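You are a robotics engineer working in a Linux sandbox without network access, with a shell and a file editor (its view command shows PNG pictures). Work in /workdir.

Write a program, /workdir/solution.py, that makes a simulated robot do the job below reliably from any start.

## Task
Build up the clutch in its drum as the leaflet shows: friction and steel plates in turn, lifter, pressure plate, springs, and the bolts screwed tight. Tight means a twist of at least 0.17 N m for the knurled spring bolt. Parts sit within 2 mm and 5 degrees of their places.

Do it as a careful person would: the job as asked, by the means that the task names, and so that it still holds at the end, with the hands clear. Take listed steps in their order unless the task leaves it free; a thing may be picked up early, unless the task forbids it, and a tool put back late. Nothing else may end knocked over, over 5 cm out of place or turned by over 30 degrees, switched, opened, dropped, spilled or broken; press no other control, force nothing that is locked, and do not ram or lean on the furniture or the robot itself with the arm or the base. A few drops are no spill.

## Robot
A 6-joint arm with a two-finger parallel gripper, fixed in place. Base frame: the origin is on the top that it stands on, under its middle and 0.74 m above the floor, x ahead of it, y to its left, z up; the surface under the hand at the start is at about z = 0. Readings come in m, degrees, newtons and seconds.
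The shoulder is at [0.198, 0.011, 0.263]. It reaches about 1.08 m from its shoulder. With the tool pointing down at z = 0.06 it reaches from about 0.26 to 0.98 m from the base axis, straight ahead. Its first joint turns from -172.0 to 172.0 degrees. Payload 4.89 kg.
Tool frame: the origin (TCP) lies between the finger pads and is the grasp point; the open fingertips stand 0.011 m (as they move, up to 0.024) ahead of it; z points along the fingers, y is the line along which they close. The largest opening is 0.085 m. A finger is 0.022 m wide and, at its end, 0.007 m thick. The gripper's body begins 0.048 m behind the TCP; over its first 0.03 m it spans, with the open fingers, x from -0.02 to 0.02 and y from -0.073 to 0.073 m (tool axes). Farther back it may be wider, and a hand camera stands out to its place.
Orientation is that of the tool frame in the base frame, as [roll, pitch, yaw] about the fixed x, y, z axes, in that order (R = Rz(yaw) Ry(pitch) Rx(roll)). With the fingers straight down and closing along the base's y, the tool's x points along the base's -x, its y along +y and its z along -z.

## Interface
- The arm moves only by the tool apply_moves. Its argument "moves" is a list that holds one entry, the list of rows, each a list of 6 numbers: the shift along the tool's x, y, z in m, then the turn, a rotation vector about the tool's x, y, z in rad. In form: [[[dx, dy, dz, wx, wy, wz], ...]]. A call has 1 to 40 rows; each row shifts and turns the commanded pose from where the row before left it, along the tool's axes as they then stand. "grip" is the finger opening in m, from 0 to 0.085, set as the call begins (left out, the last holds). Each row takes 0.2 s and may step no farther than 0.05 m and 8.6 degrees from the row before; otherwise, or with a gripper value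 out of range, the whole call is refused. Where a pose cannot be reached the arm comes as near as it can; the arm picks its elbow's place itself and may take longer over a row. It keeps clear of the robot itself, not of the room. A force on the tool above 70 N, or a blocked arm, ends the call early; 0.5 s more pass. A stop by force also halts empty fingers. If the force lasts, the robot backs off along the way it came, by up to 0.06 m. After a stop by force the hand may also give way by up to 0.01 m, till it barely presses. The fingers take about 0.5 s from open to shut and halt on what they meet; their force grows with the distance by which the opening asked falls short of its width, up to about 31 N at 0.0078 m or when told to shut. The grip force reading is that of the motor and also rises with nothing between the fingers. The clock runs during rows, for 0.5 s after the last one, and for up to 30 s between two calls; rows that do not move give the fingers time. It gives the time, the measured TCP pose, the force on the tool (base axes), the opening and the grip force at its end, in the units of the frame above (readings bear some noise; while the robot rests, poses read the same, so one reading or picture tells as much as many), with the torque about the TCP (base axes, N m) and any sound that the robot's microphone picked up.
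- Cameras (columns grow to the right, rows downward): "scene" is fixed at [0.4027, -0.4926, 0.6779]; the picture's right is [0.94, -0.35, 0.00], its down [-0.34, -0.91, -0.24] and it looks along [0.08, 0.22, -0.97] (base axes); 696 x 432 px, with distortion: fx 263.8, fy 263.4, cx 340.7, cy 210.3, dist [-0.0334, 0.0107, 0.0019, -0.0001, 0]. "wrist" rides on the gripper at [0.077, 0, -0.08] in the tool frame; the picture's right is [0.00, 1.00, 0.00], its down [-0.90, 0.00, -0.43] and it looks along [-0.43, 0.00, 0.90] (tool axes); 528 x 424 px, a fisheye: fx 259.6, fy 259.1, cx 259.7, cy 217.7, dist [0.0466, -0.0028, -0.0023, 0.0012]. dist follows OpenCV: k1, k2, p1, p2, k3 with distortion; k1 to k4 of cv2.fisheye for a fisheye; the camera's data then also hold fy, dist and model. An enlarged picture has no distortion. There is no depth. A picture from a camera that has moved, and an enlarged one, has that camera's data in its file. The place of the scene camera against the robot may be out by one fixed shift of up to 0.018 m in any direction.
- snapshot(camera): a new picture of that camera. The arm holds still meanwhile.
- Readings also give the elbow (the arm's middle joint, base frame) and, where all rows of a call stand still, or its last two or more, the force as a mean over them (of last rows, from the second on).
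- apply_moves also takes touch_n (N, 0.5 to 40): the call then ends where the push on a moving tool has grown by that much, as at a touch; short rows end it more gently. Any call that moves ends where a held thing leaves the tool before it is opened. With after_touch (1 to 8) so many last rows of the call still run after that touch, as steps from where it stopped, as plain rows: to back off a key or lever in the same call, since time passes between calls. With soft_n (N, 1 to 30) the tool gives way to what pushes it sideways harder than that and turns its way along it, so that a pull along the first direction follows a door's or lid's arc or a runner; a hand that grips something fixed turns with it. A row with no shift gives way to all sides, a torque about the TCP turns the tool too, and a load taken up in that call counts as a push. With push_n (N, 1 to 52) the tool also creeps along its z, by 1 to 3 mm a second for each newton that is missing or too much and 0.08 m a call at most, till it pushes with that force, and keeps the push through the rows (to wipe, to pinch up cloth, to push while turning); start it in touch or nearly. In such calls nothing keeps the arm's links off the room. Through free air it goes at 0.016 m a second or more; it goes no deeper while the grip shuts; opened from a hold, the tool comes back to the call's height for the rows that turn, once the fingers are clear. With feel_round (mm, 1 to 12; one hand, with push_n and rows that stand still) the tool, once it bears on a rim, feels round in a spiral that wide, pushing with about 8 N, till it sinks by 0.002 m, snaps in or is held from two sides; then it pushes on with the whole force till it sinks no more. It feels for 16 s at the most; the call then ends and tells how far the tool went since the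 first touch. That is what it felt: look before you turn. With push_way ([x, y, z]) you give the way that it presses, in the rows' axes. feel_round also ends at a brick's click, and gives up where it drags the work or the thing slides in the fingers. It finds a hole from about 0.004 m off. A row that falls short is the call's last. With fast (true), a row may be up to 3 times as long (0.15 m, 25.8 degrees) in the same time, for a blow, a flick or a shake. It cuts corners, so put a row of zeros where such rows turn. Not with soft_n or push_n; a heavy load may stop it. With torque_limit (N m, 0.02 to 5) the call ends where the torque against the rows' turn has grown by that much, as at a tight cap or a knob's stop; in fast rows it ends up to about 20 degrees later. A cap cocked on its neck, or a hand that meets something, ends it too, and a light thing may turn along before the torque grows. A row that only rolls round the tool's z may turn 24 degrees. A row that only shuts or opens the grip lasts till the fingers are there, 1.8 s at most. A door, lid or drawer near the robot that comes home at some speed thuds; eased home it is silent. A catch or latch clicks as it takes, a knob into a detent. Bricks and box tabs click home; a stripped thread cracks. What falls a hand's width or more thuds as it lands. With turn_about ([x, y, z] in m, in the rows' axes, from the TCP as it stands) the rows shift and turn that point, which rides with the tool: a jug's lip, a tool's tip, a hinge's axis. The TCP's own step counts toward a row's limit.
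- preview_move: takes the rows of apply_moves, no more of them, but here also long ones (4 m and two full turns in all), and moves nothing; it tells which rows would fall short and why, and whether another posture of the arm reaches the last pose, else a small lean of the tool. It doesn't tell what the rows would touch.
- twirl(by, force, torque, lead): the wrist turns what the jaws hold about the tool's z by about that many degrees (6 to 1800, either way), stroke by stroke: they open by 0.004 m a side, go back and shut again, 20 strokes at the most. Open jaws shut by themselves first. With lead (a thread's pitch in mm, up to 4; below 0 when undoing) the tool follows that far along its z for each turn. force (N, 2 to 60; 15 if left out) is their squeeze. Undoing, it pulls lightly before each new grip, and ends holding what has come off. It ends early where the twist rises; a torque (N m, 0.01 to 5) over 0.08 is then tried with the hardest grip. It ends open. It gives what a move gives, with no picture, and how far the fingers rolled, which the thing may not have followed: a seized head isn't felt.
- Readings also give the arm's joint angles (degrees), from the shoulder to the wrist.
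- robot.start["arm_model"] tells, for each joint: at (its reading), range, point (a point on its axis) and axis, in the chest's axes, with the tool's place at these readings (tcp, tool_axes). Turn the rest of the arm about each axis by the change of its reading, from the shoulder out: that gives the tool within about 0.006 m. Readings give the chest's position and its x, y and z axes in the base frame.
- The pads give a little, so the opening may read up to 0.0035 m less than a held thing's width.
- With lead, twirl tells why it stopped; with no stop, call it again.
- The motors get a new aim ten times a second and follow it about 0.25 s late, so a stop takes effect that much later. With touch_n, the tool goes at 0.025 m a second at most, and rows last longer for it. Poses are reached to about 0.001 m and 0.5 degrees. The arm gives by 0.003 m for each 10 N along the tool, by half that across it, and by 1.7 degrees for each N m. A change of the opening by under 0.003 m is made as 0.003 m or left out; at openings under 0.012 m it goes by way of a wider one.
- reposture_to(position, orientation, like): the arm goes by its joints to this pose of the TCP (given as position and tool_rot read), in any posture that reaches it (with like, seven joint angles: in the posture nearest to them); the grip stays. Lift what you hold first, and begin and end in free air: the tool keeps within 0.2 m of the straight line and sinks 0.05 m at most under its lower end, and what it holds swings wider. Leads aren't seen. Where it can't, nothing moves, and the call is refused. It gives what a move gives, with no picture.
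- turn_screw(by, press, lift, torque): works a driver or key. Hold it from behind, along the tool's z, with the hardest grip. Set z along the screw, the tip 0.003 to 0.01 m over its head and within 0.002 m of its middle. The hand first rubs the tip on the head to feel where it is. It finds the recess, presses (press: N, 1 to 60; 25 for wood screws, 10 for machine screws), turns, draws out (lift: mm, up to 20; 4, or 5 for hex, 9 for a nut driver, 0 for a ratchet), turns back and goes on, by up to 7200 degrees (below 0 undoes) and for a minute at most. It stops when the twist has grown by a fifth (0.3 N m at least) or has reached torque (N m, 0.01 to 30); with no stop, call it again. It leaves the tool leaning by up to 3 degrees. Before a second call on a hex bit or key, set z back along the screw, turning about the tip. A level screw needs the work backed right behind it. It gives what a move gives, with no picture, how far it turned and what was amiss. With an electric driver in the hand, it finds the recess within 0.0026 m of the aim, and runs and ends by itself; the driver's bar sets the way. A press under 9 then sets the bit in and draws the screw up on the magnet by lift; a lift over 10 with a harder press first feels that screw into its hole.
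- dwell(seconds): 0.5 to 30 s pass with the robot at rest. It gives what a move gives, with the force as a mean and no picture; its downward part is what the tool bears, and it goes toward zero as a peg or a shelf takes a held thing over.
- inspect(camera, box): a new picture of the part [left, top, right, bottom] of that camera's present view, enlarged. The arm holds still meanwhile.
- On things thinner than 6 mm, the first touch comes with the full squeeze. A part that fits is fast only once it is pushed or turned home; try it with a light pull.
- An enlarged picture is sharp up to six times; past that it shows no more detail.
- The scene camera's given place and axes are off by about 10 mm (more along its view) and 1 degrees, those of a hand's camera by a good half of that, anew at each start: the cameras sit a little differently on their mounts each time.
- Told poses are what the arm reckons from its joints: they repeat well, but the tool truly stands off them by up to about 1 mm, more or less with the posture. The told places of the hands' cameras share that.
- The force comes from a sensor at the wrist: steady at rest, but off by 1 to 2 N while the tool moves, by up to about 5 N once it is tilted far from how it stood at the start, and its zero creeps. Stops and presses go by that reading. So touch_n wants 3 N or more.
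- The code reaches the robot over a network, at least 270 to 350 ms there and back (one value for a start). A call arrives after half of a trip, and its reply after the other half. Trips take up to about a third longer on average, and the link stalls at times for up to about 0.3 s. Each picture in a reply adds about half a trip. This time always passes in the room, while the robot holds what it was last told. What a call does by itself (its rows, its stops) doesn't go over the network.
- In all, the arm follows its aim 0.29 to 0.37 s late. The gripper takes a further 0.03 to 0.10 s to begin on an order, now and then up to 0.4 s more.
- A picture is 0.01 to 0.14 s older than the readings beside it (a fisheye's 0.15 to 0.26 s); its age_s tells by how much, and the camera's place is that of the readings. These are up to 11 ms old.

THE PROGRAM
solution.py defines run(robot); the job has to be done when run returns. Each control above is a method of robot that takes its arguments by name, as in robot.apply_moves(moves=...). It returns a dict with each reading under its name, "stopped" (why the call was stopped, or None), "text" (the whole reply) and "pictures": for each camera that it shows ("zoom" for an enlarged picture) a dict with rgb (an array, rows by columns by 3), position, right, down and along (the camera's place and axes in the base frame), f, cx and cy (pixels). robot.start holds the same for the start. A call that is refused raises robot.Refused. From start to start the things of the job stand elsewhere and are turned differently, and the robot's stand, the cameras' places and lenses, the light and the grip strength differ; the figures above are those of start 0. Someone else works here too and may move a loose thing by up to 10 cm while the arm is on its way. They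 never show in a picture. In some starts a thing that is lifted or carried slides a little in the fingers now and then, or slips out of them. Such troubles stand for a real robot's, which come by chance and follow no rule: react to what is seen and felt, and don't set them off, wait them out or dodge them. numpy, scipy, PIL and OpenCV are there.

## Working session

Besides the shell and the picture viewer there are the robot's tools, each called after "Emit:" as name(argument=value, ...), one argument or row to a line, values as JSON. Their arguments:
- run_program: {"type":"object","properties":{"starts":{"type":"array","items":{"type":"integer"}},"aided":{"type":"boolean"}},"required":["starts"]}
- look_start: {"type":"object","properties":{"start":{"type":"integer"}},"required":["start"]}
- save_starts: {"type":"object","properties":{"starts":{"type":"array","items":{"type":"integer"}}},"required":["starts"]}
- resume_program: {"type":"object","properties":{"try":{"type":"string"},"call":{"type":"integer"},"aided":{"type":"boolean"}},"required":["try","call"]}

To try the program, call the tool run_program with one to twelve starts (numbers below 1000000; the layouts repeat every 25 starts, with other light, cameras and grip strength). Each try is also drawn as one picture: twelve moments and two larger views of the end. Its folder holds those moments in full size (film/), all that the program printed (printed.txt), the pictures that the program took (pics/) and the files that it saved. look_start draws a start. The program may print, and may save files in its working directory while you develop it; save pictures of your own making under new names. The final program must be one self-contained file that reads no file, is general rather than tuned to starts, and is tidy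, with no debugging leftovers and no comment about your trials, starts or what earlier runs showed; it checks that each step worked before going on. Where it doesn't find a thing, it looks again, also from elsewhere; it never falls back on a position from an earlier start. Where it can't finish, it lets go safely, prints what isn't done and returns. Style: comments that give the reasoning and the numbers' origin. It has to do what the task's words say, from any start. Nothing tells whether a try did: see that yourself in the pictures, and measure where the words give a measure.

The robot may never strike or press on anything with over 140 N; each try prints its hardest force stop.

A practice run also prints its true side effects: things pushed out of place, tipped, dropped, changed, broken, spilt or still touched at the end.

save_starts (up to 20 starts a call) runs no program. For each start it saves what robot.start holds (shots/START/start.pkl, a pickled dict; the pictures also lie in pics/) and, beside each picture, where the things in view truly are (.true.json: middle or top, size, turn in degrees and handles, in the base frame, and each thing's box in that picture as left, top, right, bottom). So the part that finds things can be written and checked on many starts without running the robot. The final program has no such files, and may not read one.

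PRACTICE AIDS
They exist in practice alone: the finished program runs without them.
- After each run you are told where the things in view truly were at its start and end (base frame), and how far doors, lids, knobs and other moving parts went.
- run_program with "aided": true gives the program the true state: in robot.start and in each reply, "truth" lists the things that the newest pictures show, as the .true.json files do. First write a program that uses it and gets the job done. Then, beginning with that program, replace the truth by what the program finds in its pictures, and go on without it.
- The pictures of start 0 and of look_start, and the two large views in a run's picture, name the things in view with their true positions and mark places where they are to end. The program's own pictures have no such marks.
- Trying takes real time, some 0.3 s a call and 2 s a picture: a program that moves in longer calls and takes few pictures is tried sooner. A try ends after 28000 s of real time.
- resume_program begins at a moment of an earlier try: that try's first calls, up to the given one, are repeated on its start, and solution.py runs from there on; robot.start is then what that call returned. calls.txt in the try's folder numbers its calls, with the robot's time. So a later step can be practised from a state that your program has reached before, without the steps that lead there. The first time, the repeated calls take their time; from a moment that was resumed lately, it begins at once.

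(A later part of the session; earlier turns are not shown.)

View /workdir/runs/045_start122/film.png

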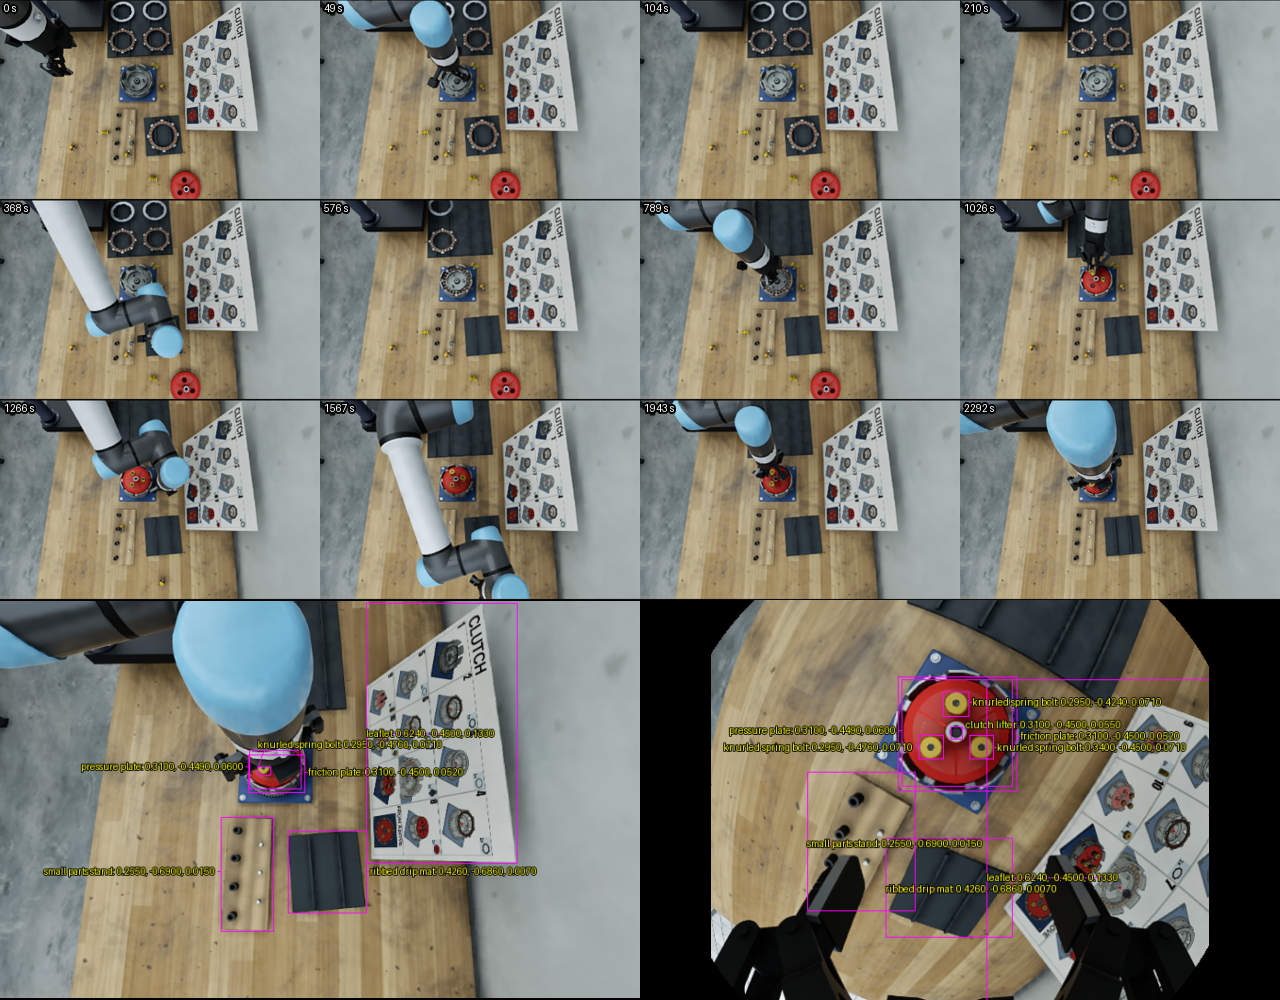

